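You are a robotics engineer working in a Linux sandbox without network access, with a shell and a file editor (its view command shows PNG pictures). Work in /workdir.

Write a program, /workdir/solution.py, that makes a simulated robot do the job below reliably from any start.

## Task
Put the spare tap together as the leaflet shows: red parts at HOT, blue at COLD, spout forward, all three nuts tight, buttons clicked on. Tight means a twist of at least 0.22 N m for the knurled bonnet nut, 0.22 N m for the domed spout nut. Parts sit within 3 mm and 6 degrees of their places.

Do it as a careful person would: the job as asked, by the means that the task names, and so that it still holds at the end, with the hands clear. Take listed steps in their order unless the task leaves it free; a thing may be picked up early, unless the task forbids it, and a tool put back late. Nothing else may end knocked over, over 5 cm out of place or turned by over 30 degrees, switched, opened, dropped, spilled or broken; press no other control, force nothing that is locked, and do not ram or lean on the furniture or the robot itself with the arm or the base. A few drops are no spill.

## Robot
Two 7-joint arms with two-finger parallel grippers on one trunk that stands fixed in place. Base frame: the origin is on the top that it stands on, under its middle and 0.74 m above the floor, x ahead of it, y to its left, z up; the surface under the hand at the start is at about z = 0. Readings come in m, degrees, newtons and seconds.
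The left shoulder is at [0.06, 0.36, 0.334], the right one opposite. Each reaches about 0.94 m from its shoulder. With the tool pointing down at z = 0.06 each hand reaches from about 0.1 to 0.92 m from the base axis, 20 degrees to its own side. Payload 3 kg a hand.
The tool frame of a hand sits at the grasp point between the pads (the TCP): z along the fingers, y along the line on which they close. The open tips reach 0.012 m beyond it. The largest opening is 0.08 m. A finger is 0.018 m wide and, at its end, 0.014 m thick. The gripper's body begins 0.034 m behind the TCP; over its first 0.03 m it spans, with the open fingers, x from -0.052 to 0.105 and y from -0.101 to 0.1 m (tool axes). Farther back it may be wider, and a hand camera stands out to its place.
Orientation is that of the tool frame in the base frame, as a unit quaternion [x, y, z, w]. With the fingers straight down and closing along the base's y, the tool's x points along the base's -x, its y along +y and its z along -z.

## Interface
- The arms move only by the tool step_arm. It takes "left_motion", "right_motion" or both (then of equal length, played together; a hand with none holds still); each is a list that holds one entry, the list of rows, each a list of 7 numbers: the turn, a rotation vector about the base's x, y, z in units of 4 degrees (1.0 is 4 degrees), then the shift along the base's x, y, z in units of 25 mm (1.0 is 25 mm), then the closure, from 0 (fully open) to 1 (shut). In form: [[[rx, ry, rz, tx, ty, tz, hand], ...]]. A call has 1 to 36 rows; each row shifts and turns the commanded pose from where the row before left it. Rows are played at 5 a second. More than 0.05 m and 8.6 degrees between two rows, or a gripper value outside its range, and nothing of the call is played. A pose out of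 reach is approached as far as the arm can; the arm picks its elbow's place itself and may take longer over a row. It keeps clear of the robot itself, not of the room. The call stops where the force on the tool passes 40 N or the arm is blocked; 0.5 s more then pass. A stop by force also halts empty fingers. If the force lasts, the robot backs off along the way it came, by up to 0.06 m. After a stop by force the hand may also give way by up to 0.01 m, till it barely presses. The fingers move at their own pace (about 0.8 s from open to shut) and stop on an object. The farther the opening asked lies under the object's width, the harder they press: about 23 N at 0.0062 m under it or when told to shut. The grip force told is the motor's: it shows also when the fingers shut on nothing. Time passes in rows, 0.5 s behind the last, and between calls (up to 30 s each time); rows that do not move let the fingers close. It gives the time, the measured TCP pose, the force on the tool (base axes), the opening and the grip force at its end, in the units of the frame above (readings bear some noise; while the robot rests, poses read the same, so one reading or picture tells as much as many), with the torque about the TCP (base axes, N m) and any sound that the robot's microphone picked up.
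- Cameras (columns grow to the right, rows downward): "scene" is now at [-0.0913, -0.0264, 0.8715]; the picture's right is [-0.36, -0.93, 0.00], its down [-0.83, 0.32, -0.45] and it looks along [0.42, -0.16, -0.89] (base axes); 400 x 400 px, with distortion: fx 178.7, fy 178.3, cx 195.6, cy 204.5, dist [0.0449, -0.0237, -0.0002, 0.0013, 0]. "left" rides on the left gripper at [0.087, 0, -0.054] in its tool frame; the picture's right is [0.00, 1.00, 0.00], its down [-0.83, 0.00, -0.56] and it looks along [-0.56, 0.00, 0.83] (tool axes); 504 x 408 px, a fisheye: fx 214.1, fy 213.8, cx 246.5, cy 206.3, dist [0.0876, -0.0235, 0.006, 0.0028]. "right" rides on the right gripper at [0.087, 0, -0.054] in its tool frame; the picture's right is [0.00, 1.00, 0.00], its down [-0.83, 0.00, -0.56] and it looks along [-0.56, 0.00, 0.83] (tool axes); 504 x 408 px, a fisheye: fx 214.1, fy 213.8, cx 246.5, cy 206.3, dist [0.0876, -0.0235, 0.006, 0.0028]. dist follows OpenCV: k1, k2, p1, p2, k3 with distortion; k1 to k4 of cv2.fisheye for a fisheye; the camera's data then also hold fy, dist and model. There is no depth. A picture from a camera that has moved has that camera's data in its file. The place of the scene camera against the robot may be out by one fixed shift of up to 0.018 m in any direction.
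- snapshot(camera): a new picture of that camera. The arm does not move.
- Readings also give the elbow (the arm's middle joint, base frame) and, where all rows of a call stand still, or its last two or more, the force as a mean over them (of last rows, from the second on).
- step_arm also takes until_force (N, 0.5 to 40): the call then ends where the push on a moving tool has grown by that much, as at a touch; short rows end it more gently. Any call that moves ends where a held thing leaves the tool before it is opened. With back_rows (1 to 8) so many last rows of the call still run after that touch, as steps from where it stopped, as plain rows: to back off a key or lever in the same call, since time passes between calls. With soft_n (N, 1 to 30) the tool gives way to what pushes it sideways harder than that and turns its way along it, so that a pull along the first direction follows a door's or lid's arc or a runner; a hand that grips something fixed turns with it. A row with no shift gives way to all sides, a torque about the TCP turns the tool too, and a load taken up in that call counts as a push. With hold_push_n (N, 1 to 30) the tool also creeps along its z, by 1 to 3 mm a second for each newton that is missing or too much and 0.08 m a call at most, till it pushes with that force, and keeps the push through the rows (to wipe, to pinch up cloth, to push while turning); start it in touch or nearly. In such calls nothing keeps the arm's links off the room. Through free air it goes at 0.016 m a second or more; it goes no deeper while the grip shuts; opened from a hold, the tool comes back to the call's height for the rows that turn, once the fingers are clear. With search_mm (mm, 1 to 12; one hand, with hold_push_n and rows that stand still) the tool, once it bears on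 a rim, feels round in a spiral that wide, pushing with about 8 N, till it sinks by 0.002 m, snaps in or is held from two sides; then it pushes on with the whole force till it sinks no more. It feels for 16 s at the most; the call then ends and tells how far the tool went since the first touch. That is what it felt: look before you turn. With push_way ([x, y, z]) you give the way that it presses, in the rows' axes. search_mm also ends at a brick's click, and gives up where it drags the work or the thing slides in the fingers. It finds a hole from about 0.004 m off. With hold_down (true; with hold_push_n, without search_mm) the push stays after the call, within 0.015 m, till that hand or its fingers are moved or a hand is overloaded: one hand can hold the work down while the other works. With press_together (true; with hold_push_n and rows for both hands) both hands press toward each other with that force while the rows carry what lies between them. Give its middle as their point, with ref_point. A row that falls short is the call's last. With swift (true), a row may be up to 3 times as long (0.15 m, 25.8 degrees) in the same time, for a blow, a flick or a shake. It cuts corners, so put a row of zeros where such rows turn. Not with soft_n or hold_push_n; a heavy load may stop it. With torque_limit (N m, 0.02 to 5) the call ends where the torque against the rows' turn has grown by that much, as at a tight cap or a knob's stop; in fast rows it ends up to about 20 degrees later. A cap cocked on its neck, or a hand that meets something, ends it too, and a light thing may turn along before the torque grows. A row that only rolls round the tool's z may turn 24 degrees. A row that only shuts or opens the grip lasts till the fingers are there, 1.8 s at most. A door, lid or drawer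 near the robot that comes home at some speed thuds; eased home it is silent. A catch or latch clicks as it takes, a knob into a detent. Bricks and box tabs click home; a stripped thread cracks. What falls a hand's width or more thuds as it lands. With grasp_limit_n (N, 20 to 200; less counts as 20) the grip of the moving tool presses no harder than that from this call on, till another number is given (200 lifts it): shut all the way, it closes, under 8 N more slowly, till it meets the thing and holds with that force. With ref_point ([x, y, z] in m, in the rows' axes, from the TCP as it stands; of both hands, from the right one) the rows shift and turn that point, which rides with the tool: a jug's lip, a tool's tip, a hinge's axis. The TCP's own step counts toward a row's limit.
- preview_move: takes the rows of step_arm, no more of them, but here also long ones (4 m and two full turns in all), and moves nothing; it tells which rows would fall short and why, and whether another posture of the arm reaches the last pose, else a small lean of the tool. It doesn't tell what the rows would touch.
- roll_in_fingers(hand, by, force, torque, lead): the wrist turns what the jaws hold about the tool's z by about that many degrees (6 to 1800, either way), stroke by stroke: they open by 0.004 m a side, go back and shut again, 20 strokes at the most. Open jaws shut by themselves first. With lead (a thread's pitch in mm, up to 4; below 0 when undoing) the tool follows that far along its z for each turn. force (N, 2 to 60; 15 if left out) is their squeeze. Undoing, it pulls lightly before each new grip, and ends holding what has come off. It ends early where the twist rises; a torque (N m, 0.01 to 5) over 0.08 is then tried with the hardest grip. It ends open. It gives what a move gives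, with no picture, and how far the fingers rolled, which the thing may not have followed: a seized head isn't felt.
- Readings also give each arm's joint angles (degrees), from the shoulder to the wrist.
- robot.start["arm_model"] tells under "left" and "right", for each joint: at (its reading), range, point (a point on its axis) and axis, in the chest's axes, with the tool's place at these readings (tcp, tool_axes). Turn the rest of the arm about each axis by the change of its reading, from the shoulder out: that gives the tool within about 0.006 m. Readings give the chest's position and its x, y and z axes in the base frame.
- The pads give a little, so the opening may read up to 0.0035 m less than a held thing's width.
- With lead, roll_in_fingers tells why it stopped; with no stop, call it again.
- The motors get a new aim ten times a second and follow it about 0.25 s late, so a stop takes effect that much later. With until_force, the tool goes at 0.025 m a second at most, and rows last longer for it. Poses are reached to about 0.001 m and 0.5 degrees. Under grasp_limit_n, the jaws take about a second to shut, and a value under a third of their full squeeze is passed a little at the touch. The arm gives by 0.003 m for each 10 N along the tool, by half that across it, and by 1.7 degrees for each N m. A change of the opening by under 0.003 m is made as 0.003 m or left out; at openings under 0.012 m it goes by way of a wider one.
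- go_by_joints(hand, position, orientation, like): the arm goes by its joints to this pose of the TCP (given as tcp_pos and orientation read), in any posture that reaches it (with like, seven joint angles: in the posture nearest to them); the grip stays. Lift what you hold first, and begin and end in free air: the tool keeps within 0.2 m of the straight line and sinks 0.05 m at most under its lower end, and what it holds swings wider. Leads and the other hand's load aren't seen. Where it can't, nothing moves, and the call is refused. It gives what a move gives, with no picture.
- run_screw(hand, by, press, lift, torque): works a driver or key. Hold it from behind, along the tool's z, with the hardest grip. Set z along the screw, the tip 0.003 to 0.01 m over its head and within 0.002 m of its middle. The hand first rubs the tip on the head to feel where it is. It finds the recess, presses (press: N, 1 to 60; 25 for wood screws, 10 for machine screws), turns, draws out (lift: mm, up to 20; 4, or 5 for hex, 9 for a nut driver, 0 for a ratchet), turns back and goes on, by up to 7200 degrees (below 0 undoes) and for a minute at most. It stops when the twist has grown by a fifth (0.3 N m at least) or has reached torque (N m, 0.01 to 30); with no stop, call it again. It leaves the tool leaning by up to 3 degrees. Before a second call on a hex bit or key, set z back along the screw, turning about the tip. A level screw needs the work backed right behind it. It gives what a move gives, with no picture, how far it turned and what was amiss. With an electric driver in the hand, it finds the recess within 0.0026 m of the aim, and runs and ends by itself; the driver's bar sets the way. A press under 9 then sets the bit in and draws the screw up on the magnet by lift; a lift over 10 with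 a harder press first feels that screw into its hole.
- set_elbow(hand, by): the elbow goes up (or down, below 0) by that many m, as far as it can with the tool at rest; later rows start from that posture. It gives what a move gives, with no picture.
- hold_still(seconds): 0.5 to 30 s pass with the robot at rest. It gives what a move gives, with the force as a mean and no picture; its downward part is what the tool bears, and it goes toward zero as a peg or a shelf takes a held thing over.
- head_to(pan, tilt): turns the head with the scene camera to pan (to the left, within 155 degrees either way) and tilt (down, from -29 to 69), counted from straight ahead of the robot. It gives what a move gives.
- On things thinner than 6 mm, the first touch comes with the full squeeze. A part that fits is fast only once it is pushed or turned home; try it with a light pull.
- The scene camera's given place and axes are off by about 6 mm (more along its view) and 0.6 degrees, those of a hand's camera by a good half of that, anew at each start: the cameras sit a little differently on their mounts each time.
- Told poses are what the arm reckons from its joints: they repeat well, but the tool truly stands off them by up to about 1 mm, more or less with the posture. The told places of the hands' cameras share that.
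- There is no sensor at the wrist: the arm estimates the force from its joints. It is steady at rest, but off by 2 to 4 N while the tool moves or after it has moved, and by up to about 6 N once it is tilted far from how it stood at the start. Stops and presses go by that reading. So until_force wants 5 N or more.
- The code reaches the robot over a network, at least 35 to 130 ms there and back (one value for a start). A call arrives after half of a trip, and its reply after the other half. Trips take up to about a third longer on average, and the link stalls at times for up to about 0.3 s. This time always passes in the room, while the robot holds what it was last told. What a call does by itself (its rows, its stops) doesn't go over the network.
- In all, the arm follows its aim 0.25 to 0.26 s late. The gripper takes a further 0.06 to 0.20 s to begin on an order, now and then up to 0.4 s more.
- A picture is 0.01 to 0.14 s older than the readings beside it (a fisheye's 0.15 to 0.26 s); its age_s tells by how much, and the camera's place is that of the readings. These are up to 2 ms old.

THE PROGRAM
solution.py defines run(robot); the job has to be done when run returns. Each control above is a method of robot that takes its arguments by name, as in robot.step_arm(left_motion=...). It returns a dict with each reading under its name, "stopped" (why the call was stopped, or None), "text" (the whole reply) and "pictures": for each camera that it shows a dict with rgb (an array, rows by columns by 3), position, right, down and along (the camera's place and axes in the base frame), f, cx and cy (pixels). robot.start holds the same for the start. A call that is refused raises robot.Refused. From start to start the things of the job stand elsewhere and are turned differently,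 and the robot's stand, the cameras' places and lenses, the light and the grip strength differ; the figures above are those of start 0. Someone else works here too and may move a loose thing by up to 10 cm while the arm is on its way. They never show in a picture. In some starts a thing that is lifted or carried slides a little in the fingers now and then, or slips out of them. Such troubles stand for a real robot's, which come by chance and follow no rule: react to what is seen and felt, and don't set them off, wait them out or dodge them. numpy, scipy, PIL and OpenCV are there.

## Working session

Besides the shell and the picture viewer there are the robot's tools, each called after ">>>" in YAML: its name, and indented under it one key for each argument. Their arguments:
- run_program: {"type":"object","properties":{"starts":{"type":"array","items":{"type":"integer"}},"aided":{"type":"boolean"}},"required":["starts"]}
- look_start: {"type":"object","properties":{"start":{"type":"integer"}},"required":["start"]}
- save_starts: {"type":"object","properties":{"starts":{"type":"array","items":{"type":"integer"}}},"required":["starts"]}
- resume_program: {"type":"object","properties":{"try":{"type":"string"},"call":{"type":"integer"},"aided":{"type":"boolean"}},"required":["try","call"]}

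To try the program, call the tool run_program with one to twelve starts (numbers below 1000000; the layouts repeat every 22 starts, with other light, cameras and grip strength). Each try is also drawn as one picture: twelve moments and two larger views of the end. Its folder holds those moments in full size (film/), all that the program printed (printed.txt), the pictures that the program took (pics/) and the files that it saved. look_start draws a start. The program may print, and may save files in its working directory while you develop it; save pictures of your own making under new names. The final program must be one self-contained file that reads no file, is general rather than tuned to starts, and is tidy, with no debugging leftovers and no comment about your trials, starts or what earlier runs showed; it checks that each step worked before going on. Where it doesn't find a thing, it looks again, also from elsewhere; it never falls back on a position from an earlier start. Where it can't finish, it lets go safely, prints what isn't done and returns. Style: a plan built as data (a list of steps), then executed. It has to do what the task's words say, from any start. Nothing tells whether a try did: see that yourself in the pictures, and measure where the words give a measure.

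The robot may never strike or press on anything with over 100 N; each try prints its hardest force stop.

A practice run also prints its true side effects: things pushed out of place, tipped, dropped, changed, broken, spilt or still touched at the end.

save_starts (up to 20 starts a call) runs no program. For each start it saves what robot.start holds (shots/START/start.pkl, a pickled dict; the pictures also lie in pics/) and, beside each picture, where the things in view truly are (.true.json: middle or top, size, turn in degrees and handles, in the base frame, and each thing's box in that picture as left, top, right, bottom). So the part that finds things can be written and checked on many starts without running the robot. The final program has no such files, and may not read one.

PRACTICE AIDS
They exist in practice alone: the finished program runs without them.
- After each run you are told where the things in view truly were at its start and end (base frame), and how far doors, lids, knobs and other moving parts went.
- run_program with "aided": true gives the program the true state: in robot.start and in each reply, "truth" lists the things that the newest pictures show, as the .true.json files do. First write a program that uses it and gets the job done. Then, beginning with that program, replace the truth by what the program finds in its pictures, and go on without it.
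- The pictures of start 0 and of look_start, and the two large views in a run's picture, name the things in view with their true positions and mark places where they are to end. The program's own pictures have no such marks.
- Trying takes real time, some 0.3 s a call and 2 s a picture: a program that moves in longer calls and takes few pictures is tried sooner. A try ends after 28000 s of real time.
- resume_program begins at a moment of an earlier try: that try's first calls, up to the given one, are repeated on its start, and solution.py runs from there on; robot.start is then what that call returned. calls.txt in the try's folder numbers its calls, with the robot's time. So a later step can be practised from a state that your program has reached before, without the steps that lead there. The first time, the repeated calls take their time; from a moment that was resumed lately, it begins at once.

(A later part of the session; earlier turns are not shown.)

View /tmp/m.png

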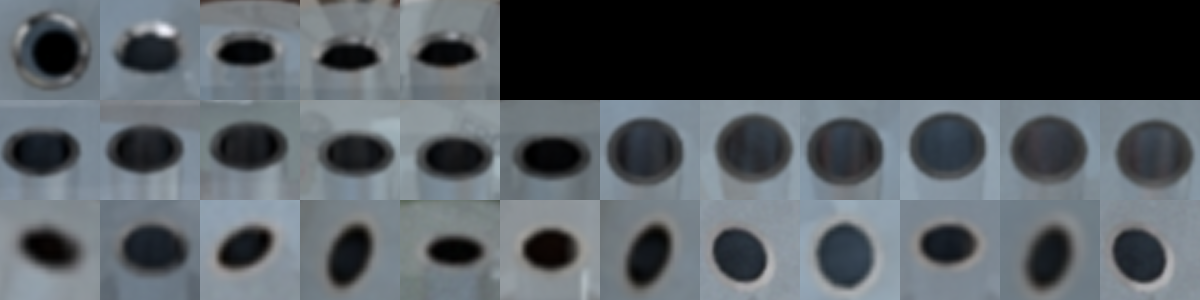

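```bash
cd /workdir; ls; wc -l src/*.py
```

```text
dev
pics
runs
shots
solution.py
src
start0
    99 src/a_head.py
   266 src/b_view.py
   201 src/b_wfit.py
    60 src/c_tap.py
    66 src/c_tz_room.py
   169 src/d_parts.py
   119 src/e_spout.py
   171 src/g_arm.py
   158 src/h_bench.py
   166 src/i_scout.py
   495 src/j_handle.py
   327 src/k_fit.py
    28 src/l_plan.py
    11 src/m_run.py
  2336 total
```

```bash
cd /workdir; cat src/j_handle.py
```

```text
# ---------------------------------------------------------------- taking up and setting down

PLAY = 0.010                        # of the open jaws round a part
TIGHT_JAWS = (0.004, 0.0), (0.012, -0.004), (0.012, 0.004)      # where room is short: play, and how far off the middle
RAKING_JAWS = (0.02, -0.008), (0.02, 0.008), (0.034, -0.015), (0.034, 0.015)      # one finger draws the part in
AWKWARD = 12.0                      # a cost from which a better way is worth a search
BASE_CLEARANCE = 0.094              # that the robot keeps between a hand's body and the axis of an arm's base
MOST_ROLL = 27                      # of a grip in which the spout can be set down upright
STAND_OFF = 0.13                    # of a hand from the spout before and after it is passed on
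LIFT = 0.04                         # from a grasp to the pose from which the hand looks and comes down
FINGER_COST = {BLOCKED: np.inf, GRAZE: 24.0, 0.0: 9.0, 0.002: 4.0, 0.005: 1.5, 0.010: 0.0}
BODY_COST = {BLOCKED: np.inf, GRAZE: 32.0, 0.0: 16.0, 0.002: 9.0, 0.005: 2.5, 0.010: 0.0}


@dataclass
class Approach:
    """A way to come down to a part: the tool's pose in the part's frame, and the jaws' opening.

    To take the part up, grasp is that pose once the jaws have shut, and suits tells whether it can be fitted so.
    To shove it along the table, the tool goes on by the vector shove.
    """
    cost: float
    arm: Arm
    entry: Pose
    opening: float
    grasp: Pose = None
    suits: bool = False
    shove: np.ndarray = None

    def goal(self, seen):
        return seen.pose @ self.entry

    def hover(self, seen):
        return self.arm.within_reach(self.goal(seen) + UP * LIFT)


def least_cost(approaches):
    return min((approach.cost for approach in approaches), default=np.inf)


def unlike(approaches):
    """The approaches without those that are much like a better one."""
    kept = []
    for approach in approaches:
        if all(other.arm is not approach.arm or angle_apart(other.entry.R, approach.entry.R) > 14 for other in kept):
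            kept.append(approach)
            yield approach


def part_grasp(kind, pitch, aside):
    """The tool's pose on an upright part, with the fingertips' lowest corner at the grip's height."""
    R = pointing_down(0, pitch)
    aside = np.clip(aside - np.clip(pitch / 4, -5, 5) * MM, -6 * MM, 6 * MM)
    rise = max((aside - corner) * R[2, 0] for corner in (-0.009, 0.009))
    return Pose(UP * (kind.grip.height + rise) - R @ vec(aside, 0, 0.012), R)


def shoving_poses(seen, way):
    """Poses of the open hand with one fingertip low behind a part, or in the hole of a ring or of the spout's hub."""
    if seen.kind in (RING, SPOUT):
        mouth = max(seen.pose.p, seen.pose @ (UP * seen.kind.height), key=lambda point: point[2])
        tips = [(mouth - UP * min(0.008, seen.kind.height - 0.002), yaw) for yaw in range(0, 360, 15) if abs(seen.pose.R[2, 2]) > 0.9]
    else:
        behind = seen.middle * (1, 1, 0) - unit(way) * (((seen.middle - seen.skin) @ unit(way)).max() + 0.012)
        tips = [(behind + UP * (seen.skin[:, 2].min() + 0.002) + cross(UP, unit(way)) * off, yaw)
                for off in (0, -0.004, 0.004) for yaw in range(0, 360, 90)]
    for (tip, yaw), side, pitch in itertools.product(tips, (-1, 1), (-15, 0, 15, 30, 45)):
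        R = pointing_down(bearing(way) + yaw, pitch)
        yield Pose(tip - R @ vec(-0.009 * np.sign(pitch), side * (FULL_OPENING / 2 + 0.007), 0.012), R)


def shoved(seen, way):
    """A part after a shove; the spout's nozzle trails after its hub."""
    tail = 2 * (seen.middle - seen.pose.p)
    swing = bearing(tail - way) - bearing(tail) if seen.kind is SPOUT else 0
    return replace(seen, pose=Pose(seen.pose.p + way, turn("z", swing) @ seen.pose.R))


def tube_grasp(station, roll, yaw=0.0, pitch=0.0):
    """The tool's pose on the spout's tube; at yaw 0 the camera is on the side of the hub."""
    R = turn("x", roll) @ pointing_down(yaw, pitch)
    return TUBE @ Pose(vec(station, 0, 0) - R @ vec(0, 0, 0.003), R)


def roll_round_tube(grasp):
    behind = -TUBE.R.T @ grasp.R[:, 2]
    return float(np.degrees(np.arctan2(-behind[1], behind[2])))


def level_roll(spout):
    """The roll round the tube of a grip from straight above."""
    return roll_round_tube(Pose(np.zeros(3), spout.R.T @ pointing_down()))


def part_grasps(seen, tight):
    """Ways to grip a small part, each as (cost, grasp, whether it suits the fitting)."""
    grip = seen.kind.grip
    pitches = (-22, -15, -7, 0, 7, 14, 21, 28, 35, 40, 45, 50) if tight else (-15, 0, 10, 20, 30, 40)
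    for pitch, aside in itertools.product(pitches, (-4, 0, 4) if tight else (0,)):
        grasp = part_grasp(seen.kind, pitch, aside * MM)
        suits = abs(pitch) <= grip.lean and (aside == 0 or grip.lean > 0)
        for yaw in range(0, 360, 5 if tight else 10):
            yield abs(pitch) / 12 + abs(aside) / 4, Pose(np.zeros(3), turn("z", yaw)) @ grasp, suits


def release(held):
    """The pose over the origin in which to let go of a part: as upright as the hand's room over the table allows."""
    if not held.fallen:
        return settled(held.kind, SPOUT_AT_REST if held.kind is SPOUT else np.eye(3))
    options = []
    for pitch in range(-51, 67, 3):
        tool = Pose(np.zeros(3), pointing_down(0, pitch))
        foot, tips, body = ((tool @ points)[:, 2].min() for points in (held.skin, finger_points(0), HAND_BODY))
        floor = min(foot, tips, body - 0.008)
        if foot - floor < 0.007:
            options.append(settled(held.kind, tool.R @ held.pose.R) + UP * (foot - floor))
    return max(options, key=lambda pose: pose.R[2, 2])


def righting_grasps(seen, tight):
    """The same for a fallen part, which is gripped across its axis and is righted by a change of the hand's pitch."""
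    axis, height = seen.pose.R[:, 2], seen.kind.height
    point, ground = seen.pose @ (UP * max(height / 2, height - 0.014)), seen.skin[:, 2].min()
    upside_down = axis[2] < -0.7
    for yaw, pitch in itertools.product((0,) if upside_down else (bearing(axis), bearing(-axis)), range(-27, 58, 6)):
        R = pointing_down(yaw, pitch)
        pose = Pose(point - 0.006 * R[:, 2], R)
        grasp = seen.pose.inverse() @ (pose + UP * max(ground + 0.001 - (pose @ finger_points(0))[:, 2].min(), 0))
        if seen.kind.shape.distance(grasp @ HAND_BODY).min() > 0.003:
            lean = angle_between(release(replace(seen, pose=grasp.inverse())).R[:, 2], UP) - 90 * upside_down
            for spin in range(0, 360, 10) if upside_down else (0,):
                yield max(lean - 6, 0) / 2, Pose(np.zeros(3), turn("z", spin)) @ grasp, False


def sees_through_hub(grasp):
    """Whether the camera looks down the hub's bore in this grip, as it must to lead the spout onto its post."""
    camera = grasp @ CAMERA_MOUNT.p
    return length(camera[:2]) < 0.011 and camera[2] > 0.07 and abs(roll_round_tube(grasp)) < 11


def spout_grasps(seen, tight):
    """The same for the spout, which is gripped by its tube."""
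    level = level_roll(seen.pose)
    grasps = [(abs(station - 0.075) / 0.01 + abs(pitch - 18) / 10 + abs(roll) / 5, tube_grasp(station, roll, 0, pitch))
              for station, roll, pitch in itertools.product((0.067, 0.075, 0.083), (-8, 0, 8), (10, 18, 26)) if abs(level) < 40]
    stations = np.arange(0.03, 0.125, 0.01) if tight else (0.04, 0.055, 0.07, 0.09)
    for station, lean, yaw, pitch in itertools.product(stations, range(-30, 31, 10), (0, 180), range(-15, 50, 15)):
        cost = abs(station - 0.05) / 0.02 + abs(pitch - 5) / 15 + min(abs(wrap(level + lean)), 35) / 15 + abs(lean) / 30
        cost += 6 * (abs(level) < 50 and abs(level + lean) > MOST_ROLL)
        grasps.append((cost, tube_grasp(station, level + lean, yaw, pitch)))
    return [(cost, grasp, sees_through_hub(grasp)) for cost, grasp in grasps
            if SPOUT_SHAPE.distance(grasp @ HAND_BODY[::3]).min() > 0.004]


class Handler(Scout):
    """Finds parts, takes them up and sets them aside."""

    def rate(self, seen, relief, tight=False, jaws=((PLAY, 0.0),)):
        """The approaches to a part that an arm reaches and that have room."""
        width, grasps = seen.width, spout_grasps if seen.kind is SPOUT else righting_grasps if seen.fallen else part_grasps
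        for cost, grasp, suits in grasps(seen, tight):
            for play, off in jaws:
                entry = grasp @ Pose(vec(0, off, 0))
                pose = seen.pose @ entry
                fingers = pose @ finger_points(width + play)
                room = FINGER_COST[relief.room(fingers)]
                if room == np.inf or off and relief.room(seen.core + off * pose.R[:, 1]) < 0:
                    continue
                total = cost + room + 3 * tight + abs(off) / 0.001 + self.finger_cost(seen, fingers)
                for arm in self.arms:
                    fits = suits and arm is self.worker and abs(off) < 0.005
                    extra = self.arm_cost(arm, pose, relief) + 6 * (not fits)
                    if extra < np.inf:
                        yield Approach(total + extra, arm, entry, width + play, grasp, fits)

    def finger_cost(self, seen, fingers):
        """For fingers that come down on something unknown."""
        low = fingers[fingers[:, 2] < 0.022]
        low = low[seen.kind.shape.distance(seen.pose.local(low)) > 0.009]
        return 5 * self.bench.clutter[TABLE.cells(low)].sum() / (len(low) + 30)

    def arm_cost(self, arm, pose, relief):
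        """For a pose near the arm's limits, near the other arm, with little room for the hand or like one that has failed."""
        if (spare := arm.spare_reach(pose)) < 0 or (twist := abs(arm.twist(pose))) > TWIST_RANGE:
            return np.inf
        other = self.other(arm)
        base = min((arm.shoulder[:2], other.shoulder[:2]), key=lambda base: length(pose.p[:2] - base))
        if length(pose.p[:2] - base) < 0.22 and np.hypot(*((pose @ HAND_BODY)[:, :2] - base).T).min() < BASE_CLEARANCE:
            return np.inf
        return (BODY_COST[relief.body_room(arm, pose)] + twist / 150 + 4 * ramp(spare, 0.025, 0) + 2 * (arm is self.helper)
                + 16 * ramp(length(arm.wrist(pose) - other.shoulder), 0.32, 0.2)
                + sum(cost for snag, cost in arm.snags if length(pose.p - snag.p) < 0.015 and angle_apart(pose.R, snag.R) < 25))

    def approaches(self, seen, without=(), coming=()):
        """The ways to take up a part, the best first."""
        relief = self.bench.relief(without=[seen, *without], coming=coming)
        found = list(self.rate(seen, relief))
        for jaws, awkward in ((TIGHT_JAWS, AWKWARD), (RAKING_JAWS, 2 * AWKWARD)):
            if least_cost(found) > awkward:
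                found += self.rate(seen, relief, True, jaws)
        return sorted(found, key=lambda approach: approach.cost)

    def shoves(self, seen):
        """The ways to shove a part to where the fixed things leave room to take it up, the best first."""
        bench, found = self.bench, []
        fixed, others, everything = (bench.relief(without=things) for things in (bench.loose, [seen], []))
        for heading, distance in itertools.product(range(0, 360, 30 if seen.kind is SPOUT else 15), (0.025, 0.045, 0.07)):
            way = turn("z", heading) @ vec(distance, 0, 0)
            shifts = np.linspace(0, way, 6)
            if others.room(np.concatenate([shoved(seen, shift).core for shift in shifts[1:]])) < 0:
                continue
            then = least_cost(self.rate(shoved(seen, way), fixed))
            for pose in shoving_poses(seen, way) if then < np.inf else ():
                fingers = pose @ finger_points(FULL_OPENING)
                room = FINGER_COST[others.room(np.concatenate(fingers + shifts[:, None]))]
                if room == np.inf or seen.kind is not RING and everything.room(np.concatenate([fingers, pose @ HAND_BODY])) == BLOCKED:
                    continue
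                for arm in self.arms:
                    cost = max(self.arm_cost(arm, pose + shift, others) for shift in shifts[::5])
                    cost += then + room + distance / 0.02 + self.finger_cost(seen, fingers)
                    if cost < np.inf:
                        found.append(Approach(cost, arm, seen.pose.inverse() @ pose, FULL_OPENING, shove=way + unit(way) * 0.004))
        return sorted(found, key=lambda approach: approach.cost)

    def look_closely(self, arm, seen, relief):
        """The part as the hand's camera sees it now, or None if it is not there."""
        views = self.look_twice(arm, seen.middle, relief)
        if seen.kind is SPOUT:
            now = fit_spout(views, seen.pose, (3, 2))
            return now if now.score > FAINT and length(now.middle - seen.middle) < 0.006 else None
        self.bench.screen(views)
        now = sight_again([view for view in views if view.shows(seen.middle[None])[0]] or views, seen)
        return now if now.score > 0.36 else None

    def come_down(self, seen, approaches):
        """Bring a hand down to a part by the first approach that has a way; gives that, or None if the part has gone."""
        bench, kind, relief = self.bench, seen.kind, self.bench.relief(without=[seen])
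        for approach in itertools.islice(unlike(approaches), 40):
            arm = approach.arm
            arm.closure = 1 - max(seen.width + PLAY, approach.opening) / FULL_OPENING
            if self.try_go(arm, approach.hover(seen), relief, [approach.goal(seen)]):
                break
            arm.snags.append((approach.goal(seen), 2 * AWKWARD))
        else:
            raise Trouble(f"no arm finds a way to the {kind.name}")
        now = self.look_closely(arm, seen, relief)
        if now is None:
            bench.forget(seen)
            self.look_for(seen)
            return None
        seen.pose = now.pose
        goal = approach.goal(seen)
        arm.closure = 1 - approach.opening / FULL_OPENING
        arm.move(approach.hover(seen))
        if arm.feel(goal, 8, 4 * MM) and arm.pose.p[2] > goal.p[2] + 0.002:
            arm.snags.append((goal, AWKWARD))
            raise Trouble(f"the hand met something over the {kind.name}")
        bench.forget(seen)
        return approach

    def take(self, seen, approaches):
        """Take up a part; gives the approach by which that was done, or None if the part has gone."""
        approach = self.come_down(seen, approaches)
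        if approach:
            arm = approach.arm
            short = arm.pose.R.T @ (approach.goal(seen).p - arm.pose.p)
            self.close_on(arm, replace(seen, pose=approach.grasp.inverse() + short))
            arm.move(arm.pose + UP * 0.004)
            arm.move(approach.hover(seen), 0.012)
            self.check_grip(arm)
        return approach

    def shove(self, seen, most_cost):
        """Shove a part out of a tight place; tells whether there was a way to."""
        shoves = [approach for approach in self.shoves(seen) if approach.cost < most_cost]
        approach = shoves and self.come_down(seen, shoves)
        if approach:
            arm = approach.arm
            arm.feel(arm.pose + approach.shove, 12, 4 * MM)
            arm.move(arm.pose + unit(approach.shove) * -0.002)
            self.withdraw(arm)
            self.look_for(shoved(seen, approach.shove))
        return bool(shoves)

    @staticmethod
    def withdraw(arm):
        arm.move(arm.within_reach(arm.pose + UP * 0.05), 0.012)

    def close_on(self, arm, held, squeeze=None):
        arm.play([arm.pose])
        arm.set_opening(0, grasp_limit_n=squeeze or held.kind.grip.squeeze)
        arm.play([arm.pose] * 2, give=4)
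        arm.held = held
        self.check_grip(arm)

    @staticmethod
    def check_grip(arm):
        if not arm.grips():
            raise Trouble(f"the {arm.held.kind.name} is not between the fingers as it should be")

    @staticmethod
    def let_go(arm):
        """Open the jaws; gives the part as it then stands."""
        seen = replace(arm.held, pose=arm.pose @ arm.held.pose)
        arm.set_opening(seen.width + PLAY)
        arm.held = None
        return seen

    def passes(self, giver):
        """The grips in which the other hand can take the spout, each as (cost, angle between the hands, grasp).

        The working hand is to end with a grip from above, which it can take from a hand that grips from below.
        """
        giving, final = giver.held.pose.inverse(), giver is self.helper
        for apart, station, yaw in itertools.product((*range(-180, -99, 10), *range(100, 181, 10)), (0.04, 0.085, 0.1, 0.115, 0.125), (0, 180)):
            grasp = tube_grasp(station, roll_round_tube(giving) + apart, yaw)
            roll = abs(roll_round_tube(grasp))
            gap = min(hands_gap(giving, grasp + grasp.R[:, 2] * -back) for back in (0, 0.03, 0.06))
            if gap > 0.006 and SPOUT_SHAPE.distance(grasp @ HAND_BODY[::3]).min() > 0.004:
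                aim = roll / 15 + 4 * station + yaw / 360 if final else max(125 - roll, 0) / 15 + 30 * max(0.1 - station, 0)
                yield aim + ramp(gap, 0.016, 0.006) + abs(abs(apart) - 150) / 200, apart, grasp

    def meetings(self, giver):
        """Where the hands can meet ahead of the robot, each leaning to its own side: (the spout's pose, the taker's grasp)."""
        taker, giving, options = self.other(giver), giver.held.pose.inverse(), []
        for cost, apart, grasp in sorted(self.passes(giver), key=lambda option: option[0])[:40]:
            for x, skew in itertools.product((0.44, 0.5), (-25, 0, 25)):
                heading = skew + 180 * (apart * taker.sign > 0)
                tube = Pose(vec(x, 0, 0.3), turn("z", heading) @ turn("x", -apart / 2 - roll_round_tube(giving)))
                spout = tube @ Pose(vec(-0.075, 0, 0)) @ TUBE.inverse()
                strain = sum(ramp(abs(arm.twist(pose)), 100, TWIST_RANGE) + 2 * ramp(arm.spare_reach(pose), 0.14, 0)
                             for arm, pose in ((giver, spout @ giving), (taker, spout @ grasp @ Pose(UP * -STAND_OFF))))
                options.append((cost + strain + abs(skew) / 200, spout, grasp))
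        return [option[1:] for option in sorted(options, key=lambda option: option[0])]

    def hand_over(self, giver):
        """Pass the spout to the other hand; gives that arm."""
        taker, relief, stand_off = self.other(giver), self.bench.relief(), Pose(UP * -STAND_OFF)
        taker.closure = 0.4
        self.park(taker)
        for spout, grasp in self.meetings(giver)[:80]:
            if (self.route(taker, spout @ grasp @ stand_off, relief, [spout @ grasp])
                    and self.try_go(giver, spout @ giver.held.pose.inverse(), relief, [spout @ giver.held.pose.inverse() @ stand_off])
                    and self.try_go(taker, spout @ grasp @ stand_off, relief, [spout @ grasp], alone=False)):
                break
        else:
            raise Trouble("the hands find no way to meet")
        goal = giver.pose @ giver.held.pose @ grasp
        taker.move(goal @ Pose(UP * -0.06))
        if taker.feel(goal, 8, 5 * MM):
            taker.move(goal @ stand_off)
            raise Trouble("the hands met")
        self.close_on(taker, Sighting(SPOUT, grasp.inverse()))
        self.let_go(giver)
        giver.set_opening(0.048)
        giver.move(giver.pose @ stand_off)
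        self.check_grip(taker)
        return taker

    def right_the_spout(self, arm):
        """Pass the spout from hand to hand until it can be set down upright; gives the arm that then holds it."""
        for _ in range(6):
            if abs(roll_round_tube(arm.held.pose.inverse())) < MOST_ROLL:
                break
            arm = self.hand_over(arm)
        return arm

    def bare_spots(self, arm):
        """Poses for what the hand holds, on bare spots that the working arm reaches well; the best first."""
        bench, held = self.bench, arm.held
        relief = bench.relief(coming=self.assembled)
        heights = relief.grown[0.0]
        to_any, to_tall = (ndimage.distance_transform_edt(~taken) * TABLE.cell
                           for taken in ((heights > 0) | (bench.clutter > 0.5) | ~bench.top, heights > 0.04))
        bare = np.minimum(to_any, to_tall / 2)
        spots = [xy for xy in TABLE.xy[::8, ::8].reshape(-1, 2) if 0.32 < length(xy - self.worker.shoulder[:2]) < 0.65
                 and length(xy - self.helper.shoulder[:2]) > 0.3 and 0.15 < xy[0] < bench.tap.p[0] + 0.03 and xy[1] < 0.22]
        options, attitude = [], release(held)
        for yaw in range(0, 360, 30):
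            turned = Pose(np.zeros(3), turn("z", yaw)) @ attitude
            points = turned @ held.kind.shape.skin[::5]
            for xy in spots:
                part = turned + vec(*xy, 0)
                gap = min(bare[TABLE.cells(points + vec(*xy, 0))].min(), 0.04)
                if gap > 0.008 and (held.kind is not SPOUT or self.arm_cost(self.worker, part @ tube_grasp(0.075, 0, 0, 18), relief) < 4):
                    options.append((length(xy - arm.pose.p[:2]) / 30 + abs(wrap(yaw)) / 1e5 - gap, part))
        return [part for _, part in sorted(options, key=lambda option: option[0])]

    def set_aside(self, arm):
        """Set what the hand holds down on a bare spot."""
        if arm.held.kind is SPOUT:
            arm = self.right_the_spout(arm)
        relief = self.bench.relief()
        poses = (part @ arm.held.pose.inverse() for part in self.bare_spots(arm))
        poses = (pose for pose in poses
                 if arm.reaches(pose) and arm.reaches(pose + UP * LIFT) and relief.body_room(arm, pose) >= 0.005)
        for pose in itertools.islice(poses, 0, 120, 4):
            if self.try_go(arm, pose + UP * LIFT, relief):
                break
        else:
            raise Trouble(f"there is no bare spot for the {arm.held.kind.name}")
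        if not arm.feel(pose + UP * 0.006, 6, 4 * MM):
            arm.feel(pose + UP * -0.002, 6, 1.2 * MM)
        seen = self.let_go(arm)
        if not seen.fallen:
            self.bench.loose.append(seen if seen.kind is SPOUT else replace(seen, pose=Pose(seen.pose.p * (1, 1, 0))))
        arm.move(arm.pose + UP * LIFT)
        if seen.kind is SPOUT or seen.fallen:
            self.look_for(seen)

    def look_for(self, last):
        """Look round the place where a part was last known to be."""
        views = self.scan(last.middle, 40 * len(self.bench.inspected))
        if last.kind is SPOUT:
            self.bench.note_spout(views, Grid.around(last.middle, 0.2, TABLE.cell), last.pose)

    def move_aside(self, seen, most_cost=np.inf):
        """Take a part to a bare spot; tells whether that was done."""
        approaches = [approach for approach in self.approaches(seen) if approach.cost < most_cost]
        approach = approaches and self.take(seen, approaches)
        if approach:
            self.bench.clutter[TABLE.cells(seen.skin)] = 1
            self.set_aside(approach.arm)
        return bool(approach)

    def find(self, kind, count=1):
        """So many sure sightings of this kind; while they are lacking, the hands look again and from elsewhere."""
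        bench = self.bench

        def in_a_blind_spot():
            self.look_for(Sighting(kind, Pose(bench.blind_spot() - kind.shape.skin.mean(0))))

        def round_the_spout():
            for spout in bench.sightings(SPOUT):
                self.scan(spout.middle, 60)

        def under_the_spout():
            for spout in bench.sightings(SPOUT):
                if self.move_aside(spout):
                    self.scan(spout.middle)

        def everywhere():
            views = [view for pictures in self.sweep((-0.04, 0.05, 0.02)).values() for view in pictures]
            bench.screen(views)
            if kind is SPOUT:
                bench.note_spout(views, TABLE)
            bench.note_parts(views, TABLE)
        searches = iter([round_the_spout, *[in_a_blind_spot] * 3, under_the_spout, everywhere, *[in_a_blind_spot] * 2])
        while True:
            found = bench.sightings(kind)[:count]
            doubtful = next((seen for seen in found if seen.score < SURE and not bench.was_inspected(seen)), None)
            if doubtful:
                bench.forget(doubtful)
                self.look_for(doubtful)
            elif len(found) == count:
                return found
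            elif search := next(searches, None):
                search()
            else:
                raise Trouble(f"a {kind.name} is nowhere to be seen")

    def make_room(self, seen, cost):
        """Deal with a neighbour that makes this part hard to take up; tells whether there was one."""
        def gap(other):
            return other.kind.shape.distance(other.pose.local(seen.skin[::20])).min()
        neighbours = sorted((other for other in self.bench.believed() if other is not seen and gap(other) < 0.11), key=gap)
        hindering = []
        for other in neighbours:
            hindering.append(other)
            if least_cost(self.approaches(seen, without=hindering)) < cost - AWKWARD:
                if other.score < LIKELY and not self.bench.was_inspected(other):
                    self.bench.forget(other)
                    self.look_for(other)
                    return True
                return self.move_aside(other, cost)
        return False

    def fetch(self, kind):
        """Bring a part of this kind into the working hand, in a grip that suits its fitting."""
        regrips = 0
        for _ in range(8):
            seen = self.find(kind)[0]
            approaches = sorted(self.approaches(seen), key=lambda approach: approach.cost + 10 * regrips * (not approach.suits))
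            cost = least_cost(approaches)
            if cost > 2 * AWKWARD and (self.shove(seen, cost - 4) or self.make_room(seen, cost)):
                continue
            approach = self.take(seen, approaches)
            if approach and approach.suits:
                return
            if approach:
                self.set_aside(approach.arm)
                regrips += 1
        raise Trouble(f"the {kind.name} could not be taken up")
```

```bash
cd /workdir; cat src/k_fit.py src/l_plan.py src/m_run.py
```

```text
# ---------------------------------------------------------------- fitting the parts

@dataclass(frozen=True)
class Aim:
    """What the camera finds on a port: a shape round its axis, from which height up, and its tone."""
    shape: Shape
    low: float
    tone: object

    @property
    def top(self):
        return self.shape.skin[:, 2].max()


@dataclass(frozen=True, eq=False)
class Step:
    """One part onto one port.

    The part's foot is led down to the height rests, pushed with so many newtons, and belongs at the height home.
    It gets there by that push, with a click, by a drop or by screwing. A swivel turns the fitted spout forward.
    """
    kind: Kind
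    port: str
    aim: Aim
    rests: float
    home: float
    push: float = 6.0
    by: str = "push"

    @property
    def name(self):
        place = "facing forward" if self.by == "swivel" else "on the post" if self.port == "post" else f"at {self.port.upper()}"
        return f"{self.kind.name} {place}"

    def placed(self, tap):
        """The part as it is to end."""
        return Sighting(self.kind, tap @ Pose(PORTS[self.port] * (1, 1, 0) + UP * self.home, turn("z", 180)))


THREAD_PITCH = 1.5 * MM
HOVER = 0.028
STROKE = 135        # the wrist's twist either side of its middle while screwing
NUT_DRAG = 3.0      # the domed nut takes the spout this far round with it as it comes tight
DECK = 0.05
POST_TOP = Shape.turned([(102, 103.1, 12.35)], [(103.1, 7.4)])


def port_colours(view, axis, low, high):
    """The colours on the side of a brass port that faces the camera, in level arcs between two heights."""
    toward = unit((view.pose.p - axis) * (1, 1, 0))
    arc = np.array([turn("z", angle) @ toward * PORT_RADIUS for angle in range(-35, 36, 7)])
    return view.colours(axis + arc + np.multiply.outer(np.arange(low, high, 0.002), UP)[:, None])[0]


def shows_home(view, step, axis):
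    """Whether a picture shows the part on its place: by its colour, or else by how much of the brass port it hides."""
    look, top, hides = step.kind.look, PORTS[step.port][2], step.home + step.kind.height
    if look.tone in (red, blue):
        return silhouette([view], look.face, Pose(axis + UP * step.home), look.tone, look.contrast, level_shifts(0.003)).max() > 0.3
    bare = goldenness(port_colours(view, axis, hides + 0.005, top - 0.001)) > 0.08
    hidden = brass(port_colours(view, axis, DECK + 0.002, min(hides - 0.005, top))) < 0.25
    return step.kind.radius < PORT_RADIUS or (all(bare.mean(1) > 0.4) and hidden.sum() >= 0.7 * hidden.size)


class Fitter(Handler):
    """Carries out the steps of the plan."""

    def __init__(self, robot):
        super().__init__(robot)
        self.axes = {}      # by step, of the port on which its part has been left
        self.turned = collections.Counter()     # by step, how far its nut has been screwed

    def attitudes(self, step, axis, grasp, relief):
        """A part's orientations on its port that leave the hand room in this grasp, the best first."""
        arm, options = self.worker, []
        for yaw in range(130, 231, 10) if step.kind is SPOUT else range(0, 360, 10):
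            R = self.bench.tap.R @ turn("z", yaw + NUT_DRAG)
            pose = Pose(axis + UP * step.rests, R) @ grasp
            hover = pose + UP * (step.aim.top + HOVER - step.rests)
            room = relief.body_room(arm, pose)
            if room >= 0.002 and arm.reaches(pose) and arm.reaches(hover):
                twist = STROKE if step.by == "screw" else arm.twist(arm.pose) / 2
                cost = abs(yaw - 180) / 5 if step.kind is SPOUT else abs(arm.twist(pose) - twist) / 60
                options.append((cost + BODY_COST[room] + 4 * ramp(min(map(arm.spare_reach, (pose, hover))), 0.01, 0), R))
        return [R for _, R in sorted(options, key=lambda option: option[0])]

    def come_over(self, step, axis, grasp):
        """Take the hand to where it holds a part over its port in this grasp; gives the part's orientation."""
        relief = self.bench.relief(bare_port=step.port)
        for R in self.attitudes(step, axis, grasp, relief)[:6]:
            if self.try_go(self.worker, Pose(axis + UP * (step.aim.top + HOVER), R) @ grasp, relief):
                return R
        raise Trouble(f"the hand has no room for the {step.name}")

    def sight_port(self, step, axis):
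        """The port's axis as the camera sees it past what the hand holds."""
        arm = self.worker
        views = self.look_twice(arm, axis, self.bench.relief(bare_port=step.port))
        self.check_grip(arm)
        for view in views:
            view.blank(view.tool @ arm.held.skin)
        pose, share = fit_pose(views, step.aim.shape, Pose(axis), upright(views), (5, 3, 2, 1.5),
                               creases=False, tone=step.aim.tone, spacing=0.7 * MM, lowest=step.aim.low)
        return pose.p * (1, 1, 0) if share > 0.1 and length(pose.p - axis) < 0.006 else axis

    def lower(self, step, axis, R):
        """Lead the part down onto its place and push it home; gives the port's axis."""
        arm, axis = self.worker, self.sight_port(step, axis)

        def with_foot_at(height):
            return Pose(axis + UP * height, R) @ arm.held.pose.inverse()

        def is_down():
            return "snap" in arm.heard if step.by == "click" else (arm.pose @ arm.held.pose).p[2] < step.rests + 0.003
        arm.move(with_foot_at(step.aim.top + 0.006), 0.012)
        arm.heard = ""
        for push in (step.push, step.push * 1.4):
            arm.feel(with_foot_at(step.rests - (step.by != "drop") * (0.002 + 0.0003 * push)), push, 1.5 * MM)
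            if is_down():
                break
        else:
            arm.play([arm.pose] * 2, hold_push_n=max(step.push, 8), search_mm=4, push_way=[0, 0, -1])
        self.check_grip(arm)
        if not is_down():
            raise Trouble(f"the {step.name} does not go in")
        return axis

    def line_up(self, axis, R, height):
        """Hold the spout's hub upright over its post by looks down the bore; gives the post's axis."""
        arm, shifts = self.worker, level_shifts(0.005, 0.15 * MM)
        for _ in range(4):
            arm.move(Pose(axis + UP * height, R) @ arm.held.pose.inverse(), 0.008)
            view = arm.look()
            spout = hub_in_view(view, view.tool @ arm.held.pose)
            if spout is None:
                raise Trouble("the spout's hub is not where the hand should hold it")
            arm.held.pose = arm.pose.inverse() @ spout
            axis = axis + shifts[silhouette([view], POST_TOP, Pose(axis), None, 12, shifts).argmax()]
            if length((spout.p - axis)[:2]) < 0.5 * MM and angle_between(spout.R[:, 2], UP) < 0.8:
                break
        return axis

    def lower_spout(self, step, axis, R):
        """Lead the spout's hub down its post till it is home, or at least safely on; gives the post's axis."""
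        arm = self.worker
        for _ in range(3):
            for clearance in (HOVER, 0.007):
                axis = self.line_up(axis, R, step.aim.top + clearance)
            for _ in range(2):
                if not arm.feel(Pose(axis + UP * step.rests, R) @ arm.held.pose.inverse(), step.push, 1.5 * MM):
                    break
            self.check_grip(arm)
            if (arm.pose @ arm.held.pose).p[2] < step.aim.top - 0.018:
                return axis
        raise Trouble("the spout does not go onto its post")

    def press_home(self, step, axis):
        """Push a ring or hub that is stuck on the post down, with a fingertip on either side."""
        arm, top = self.worker, max(step.home + step.kind.height, 0.076)
        arm.closure = 1 - 2 * (PORT_RADIUS + 0.002) / FULL_OPENING
        grasp = Pose(UP * 0.012, pointing_down())
        R = self.come_over(replace(step, kind=RING, rests=top), axis, grasp)
        arm.feel(Pose(axis + UP * (top - 0.003), R) @ grasp, 12, 2 * MM)
        self.withdraw(arm)

    def screw(self, step, axis):
        """Run the nut down its thread in strokes of the wrist until it twice resists at once, and tighten it."""
        arm, grip = self.worker, step.kind.grip
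        grasp = part_grasp(step.kind, 0, 0)
        low = step.home + grasp.p[2] + 0.001

        def stroke(twist, height, stride, **options):
            start, angle = arm.pose, twist - arm.twist(arm.pose)
            count = max(1, int(np.ceil(abs(angle) / stride)))
            shift = vec(*axis[:2], height) - start.p
            arm.play([Pose(start.p + shift * k / count, turn("z", angle * k / count) @ start.R)
                      for k in range(1, count + 1)], **options)
            return arm.twist(start) - arm.twist(arm.pose)

        def take_hold():
            arm.set_opening(grip.width + 1.4 * PLAY)
            stroke(STROKE, low + THREAD_PITCH * 0.6, 22)
            self.close_on(arm, Sighting(step.kind, grasp.inverse()), squeeze=32)
        if not arm.held:
            arm.closure = 1 - (grip.width + 1.4 * PLAY) / FULL_OPENING
            arm.feel(Pose(axis + UP * step.rests, self.come_over(step, axis, grasp)) @ grasp, 8, 4 * MM)
            take_hold()
        strokes = []
        while len(strokes) < 2 or max(strokes[-2:]) > 45:
            if len(strokes) == 12:
                raise Trouble(f"the {step.name} does not come tight")
            lead = (arm.twist(arm.pose) + STROKE) / 360 * THREAD_PITCH
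            strokes.append(stroke(-STROKE, arm.pose.p[2] - lead, 12, give=4, torque_limit=0.35))
            self.turned[step] += strokes[-1]
            take_hold()
        stroke(STROKE - 70, low, 4, give=4)
        if self.turned[step] < 600:
            raise Trouble(f"the {step.name} binds before it is home")

    def confirm(self, step, axis):
        """See that the part is on its place; a second and third look are from other sides."""
        view = self.worker.look()
        for heading in (150, 210):
            if view and shows_home(view, step, axis):
                return
            if step.by == "drop":
                self.press_home(step, axis)
            view = self.peek(axis, heading, 0.1)
        if not (view and shows_home(view, step, axis)):
            raise Trouble(f"the {step.name} does not show on its place")

    def sight_fitted_spout(self, spout):
        """Bring the record of the spout on its post up to date."""
        views = [view for heading in (100, 260) for view in [self.peek(spout.middle, heading, 0.1)] if view]

        def outlined(pose):
            return silhouette(views, SPOUT_SHAPE, pose, whiteness, 0.25)[0] if views else 0
        pose = max((Pose(spout.pose.p, turn("z", yaw) @ spout.pose.R) for yaw in range(-60, 61, 2)), key=outlined)
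        if outlined(pose) < 0.2 or gleam(views, pose)[0] < 0.4:
            raise Trouble("the spout does not show on its post")
        spout.pose, _ = fit_pose(views, SPOUT_SHAPE, pose, [0.0007, 0.0007, 0.005, 0.01, 0.04, 0.05], about=pose)

    def swing(self, spout, angle):
        """Take the fitted spout by its tube and turn it round the post."""
        relief = self.bench.relief(without=[spout])
        poses = [Pose(spout.pose.p, turn("z", part) @ spout.pose.R) for part in np.linspace(0, angle, int(abs(angle) / 2) + 2)]
        for approach in itertools.islice(unlike(self.approaches(spout)), 60):
            arm, path = approach.arm, [pose @ approach.grasp for pose in poses]
            arm.closure = 1 - (SPOUT.grip.width + PLAY) / FULL_OPENING
            if (all(map(arm.reaches, path)) and self.is_clear(arm, path, relief, 0.002)
                    and self.try_go(arm, arm.within_reach(path[0] + UP * LIFT), relief, path)):
                break
        else:
            raise Trouble("no arm finds a way to turn the spout")
        if not arm.feel(path[0], 8, 4 * MM):
            arm.set_opening(SPOUT.grip.width - 0.001)
            arm.play(path + path[-1:], give=4, until_force=20)
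            arm.set_opening(SPOUT.grip.width + PLAY)
            spout.pose = poses[-1]
        self.withdraw(arm)

    def swivel(self, step):
        """See that the spout is down on its post and faces forward, and put right what is not so."""
        spout = next(seen for seen in self.bench.fitted if seen.kind is SPOUT)
        nut = next((done for done in self.axes if done.kind is DOMED_NUT), None)
        goal = step.placed(self.bench.tap).pose
        lead, leeway = (0, 4) if nut else (NUT_DRAG, 1.8)
        for _ in range(5):
            self.sight_fitted_spout(spout)
            angle = wrap(bearing(goal.R[:, 0]) + lead - bearing(spout.pose.R[:, 0]))
            if abs(angle) > leeway:
                self.swing(spout, angle)
                if nut:
                    self.finish(nut)
            elif spout.pose.p[2] > step.home + 0.004 and not nut:
                self.press_home(step, goal.p * (1, 1, 0))
            else:
                return
        raise Trouble("the spout does not come to its place")

    def finish(self, step):
        """Screw a part on if it is a nut, let go of it and check it."""
        arm = self.worker
        try:
            if step.by == "screw":
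                self.screw(step, self.axes[step])
        finally:
            if arm.held:
                self.let_go(arm)
        self.withdraw(arm)
        if step.kind is not SPOUT:
            self.confirm(step, self.axes[step])

    def carry_out(self, step):
        """Do what is left to do of a step."""
        if step.by == "swivel":
            return self.swivel(step)
        if step not in self.axes:
            self.fetch(step.kind)
            axis = step.placed(self.bench.tap).pose.p * (1, 1, 0)
            R = self.come_over(step, axis, self.worker.held.pose.inverse())
            self.axes[step] = (self.lower_spout if step.kind is SPOUT else self.lower)(step, axis, R)
            self.bench.fitted.append(Sighting(step.kind, Pose(axis + UP * step.home, R)))
        self.finish(step)

    def clear_the_way(self, plan):
        """Find all parts, and move aside those that the hand could hardly take up once the steps before theirs are done."""
        plan = [step for step in plan if step.by != "swivel"]
        self.assembled = [step.placed(self.bench.tap) for step in plan]
        for kind in (SPOUT, *KINDS):
            turns = [index for index, step in enumerate(plan) if step.kind is kind]
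            for seen in self.find(kind, len(turns)):
                later = least_cost(self.approaches(seen, coming=self.assembled[:turns[-1]]))
                if later > AWKWARD:
                    self.move_aside(seen, min(later - 4, 2 * AWKWARD))

    def recover(self):
        """Back off after a trouble, and set down what a hand still holds."""
        for arm in self.arms:
            lost = arm.held and not arm.grips() and self.let_go(arm)
            if arm.pose.p[2] < 0.16:
                self.withdraw(arm)
            if arm.held:
                self.set_aside(arm)
            elif lost:
                self.look_for(lost)

    def insist(self, action, *arguments):
        """Do something, and after a trouble try again a few times; tells whether it was done."""
        for attempt in range(6):
            try:
                if attempt and self.bench:
                    self.recover()
                action(*arguments)
                return True
            except (Trouble, self.robot.Refused) as trouble:
                print(f"Trouble: {trouble}.")
        return False

    def stand_down(self):
        """Set down what a hand still holds, and take the hands out of the way."""
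        if self.bench:
            self.recover()
            for arm in self.arms:
                self.park(arm)


# ---------------------------------------------------------------- the plan

SIDES = {"hot": red, "cold": blue}
VALVE = Aim(Shape.turned([(50, 61.4, 12.7)]), 0.052, yellowness)
FLANGE = {side: Aim(Shape.turned([(62, 64.5, 12.1), (64.5, 106.6, 4.4)]), 0.062, colour) for side, colour in SIDES.items()}
STEM = {side: Aim(FLANGE[side].shape, 0.072, colour) for side, colour in SIDES.items()}
STEM_END = {side: Aim(Shape.turned([(100, 106.6, 4.4)]), 0.102, colour) for side, colour in SIDES.items()}
POST = Aim(Shape.turned([(50, 103.1, 12.35)]), 0.07, yellowness)
POST_END = Aim(POST.shape, 0.097, yellowness)

PLAN = [
    *(Step(SEAT, side, VALVE, 0.056, 0.036) for side in SIDES),
    Step(RED_CARTRIDGE, "hot", VALVE, 0.048, 0.048),
    Step(BLUE_CARTRIDGE, "cold", VALVE, 0.048, 0.048),
    *(Step(BONNET_NUT, side, FLANGE[side], 0.056, 0.052, by="screw") for side in SIDES),
    *(Step(KNOB, side, STEM[side], 0.070, 0.070, push=12) for side in SIDES),
    Step(RED_BUTTON, "hot", STEM_END["hot"], 0.102, 0.102, push=16, by="click"),
    Step(BLUE_BUTTON, "cold", STEM_END["cold"], 0.102, 0.102, push=16, by="click"),
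    Step(DIVERTER, "post", POST, 0.080, 0.080),
    Step(RING, "post", POST, 0.088, 0.050, by="drop"),
    Step(SPOUT, "post", POST, 0.062, 0.058, by="drop"),
    Step(SPOUT, "post", POST, 0.058, 0.058, by="swivel"),
    Step(RING, "post", POST_END, 0.088, 0.088),
    Step(DOMED_NUT, "post", POST_END, 0.100, 0.096, by="screw"),
    Step(SPOUT, "post", POST_END, 0.058, 0.058, by="swivel"),
]


def run(robot):
    fitter, left_to_do = Fitter(robot), list(PLAN)
    if fitter.insist(fitter.survey):
        fitter.insist(fitter.clear_the_way, PLAN)
        while left_to_do and fitter.insist(fitter.carry_out, left_to_do[0]):
            left_to_do.pop(0)
    fitter.insist(fitter.stand_down)
    for step in left_to_do:
        print(f"Not done: {step.name}.")
    if not left_to_do:
        print("The tap is assembled.")
```

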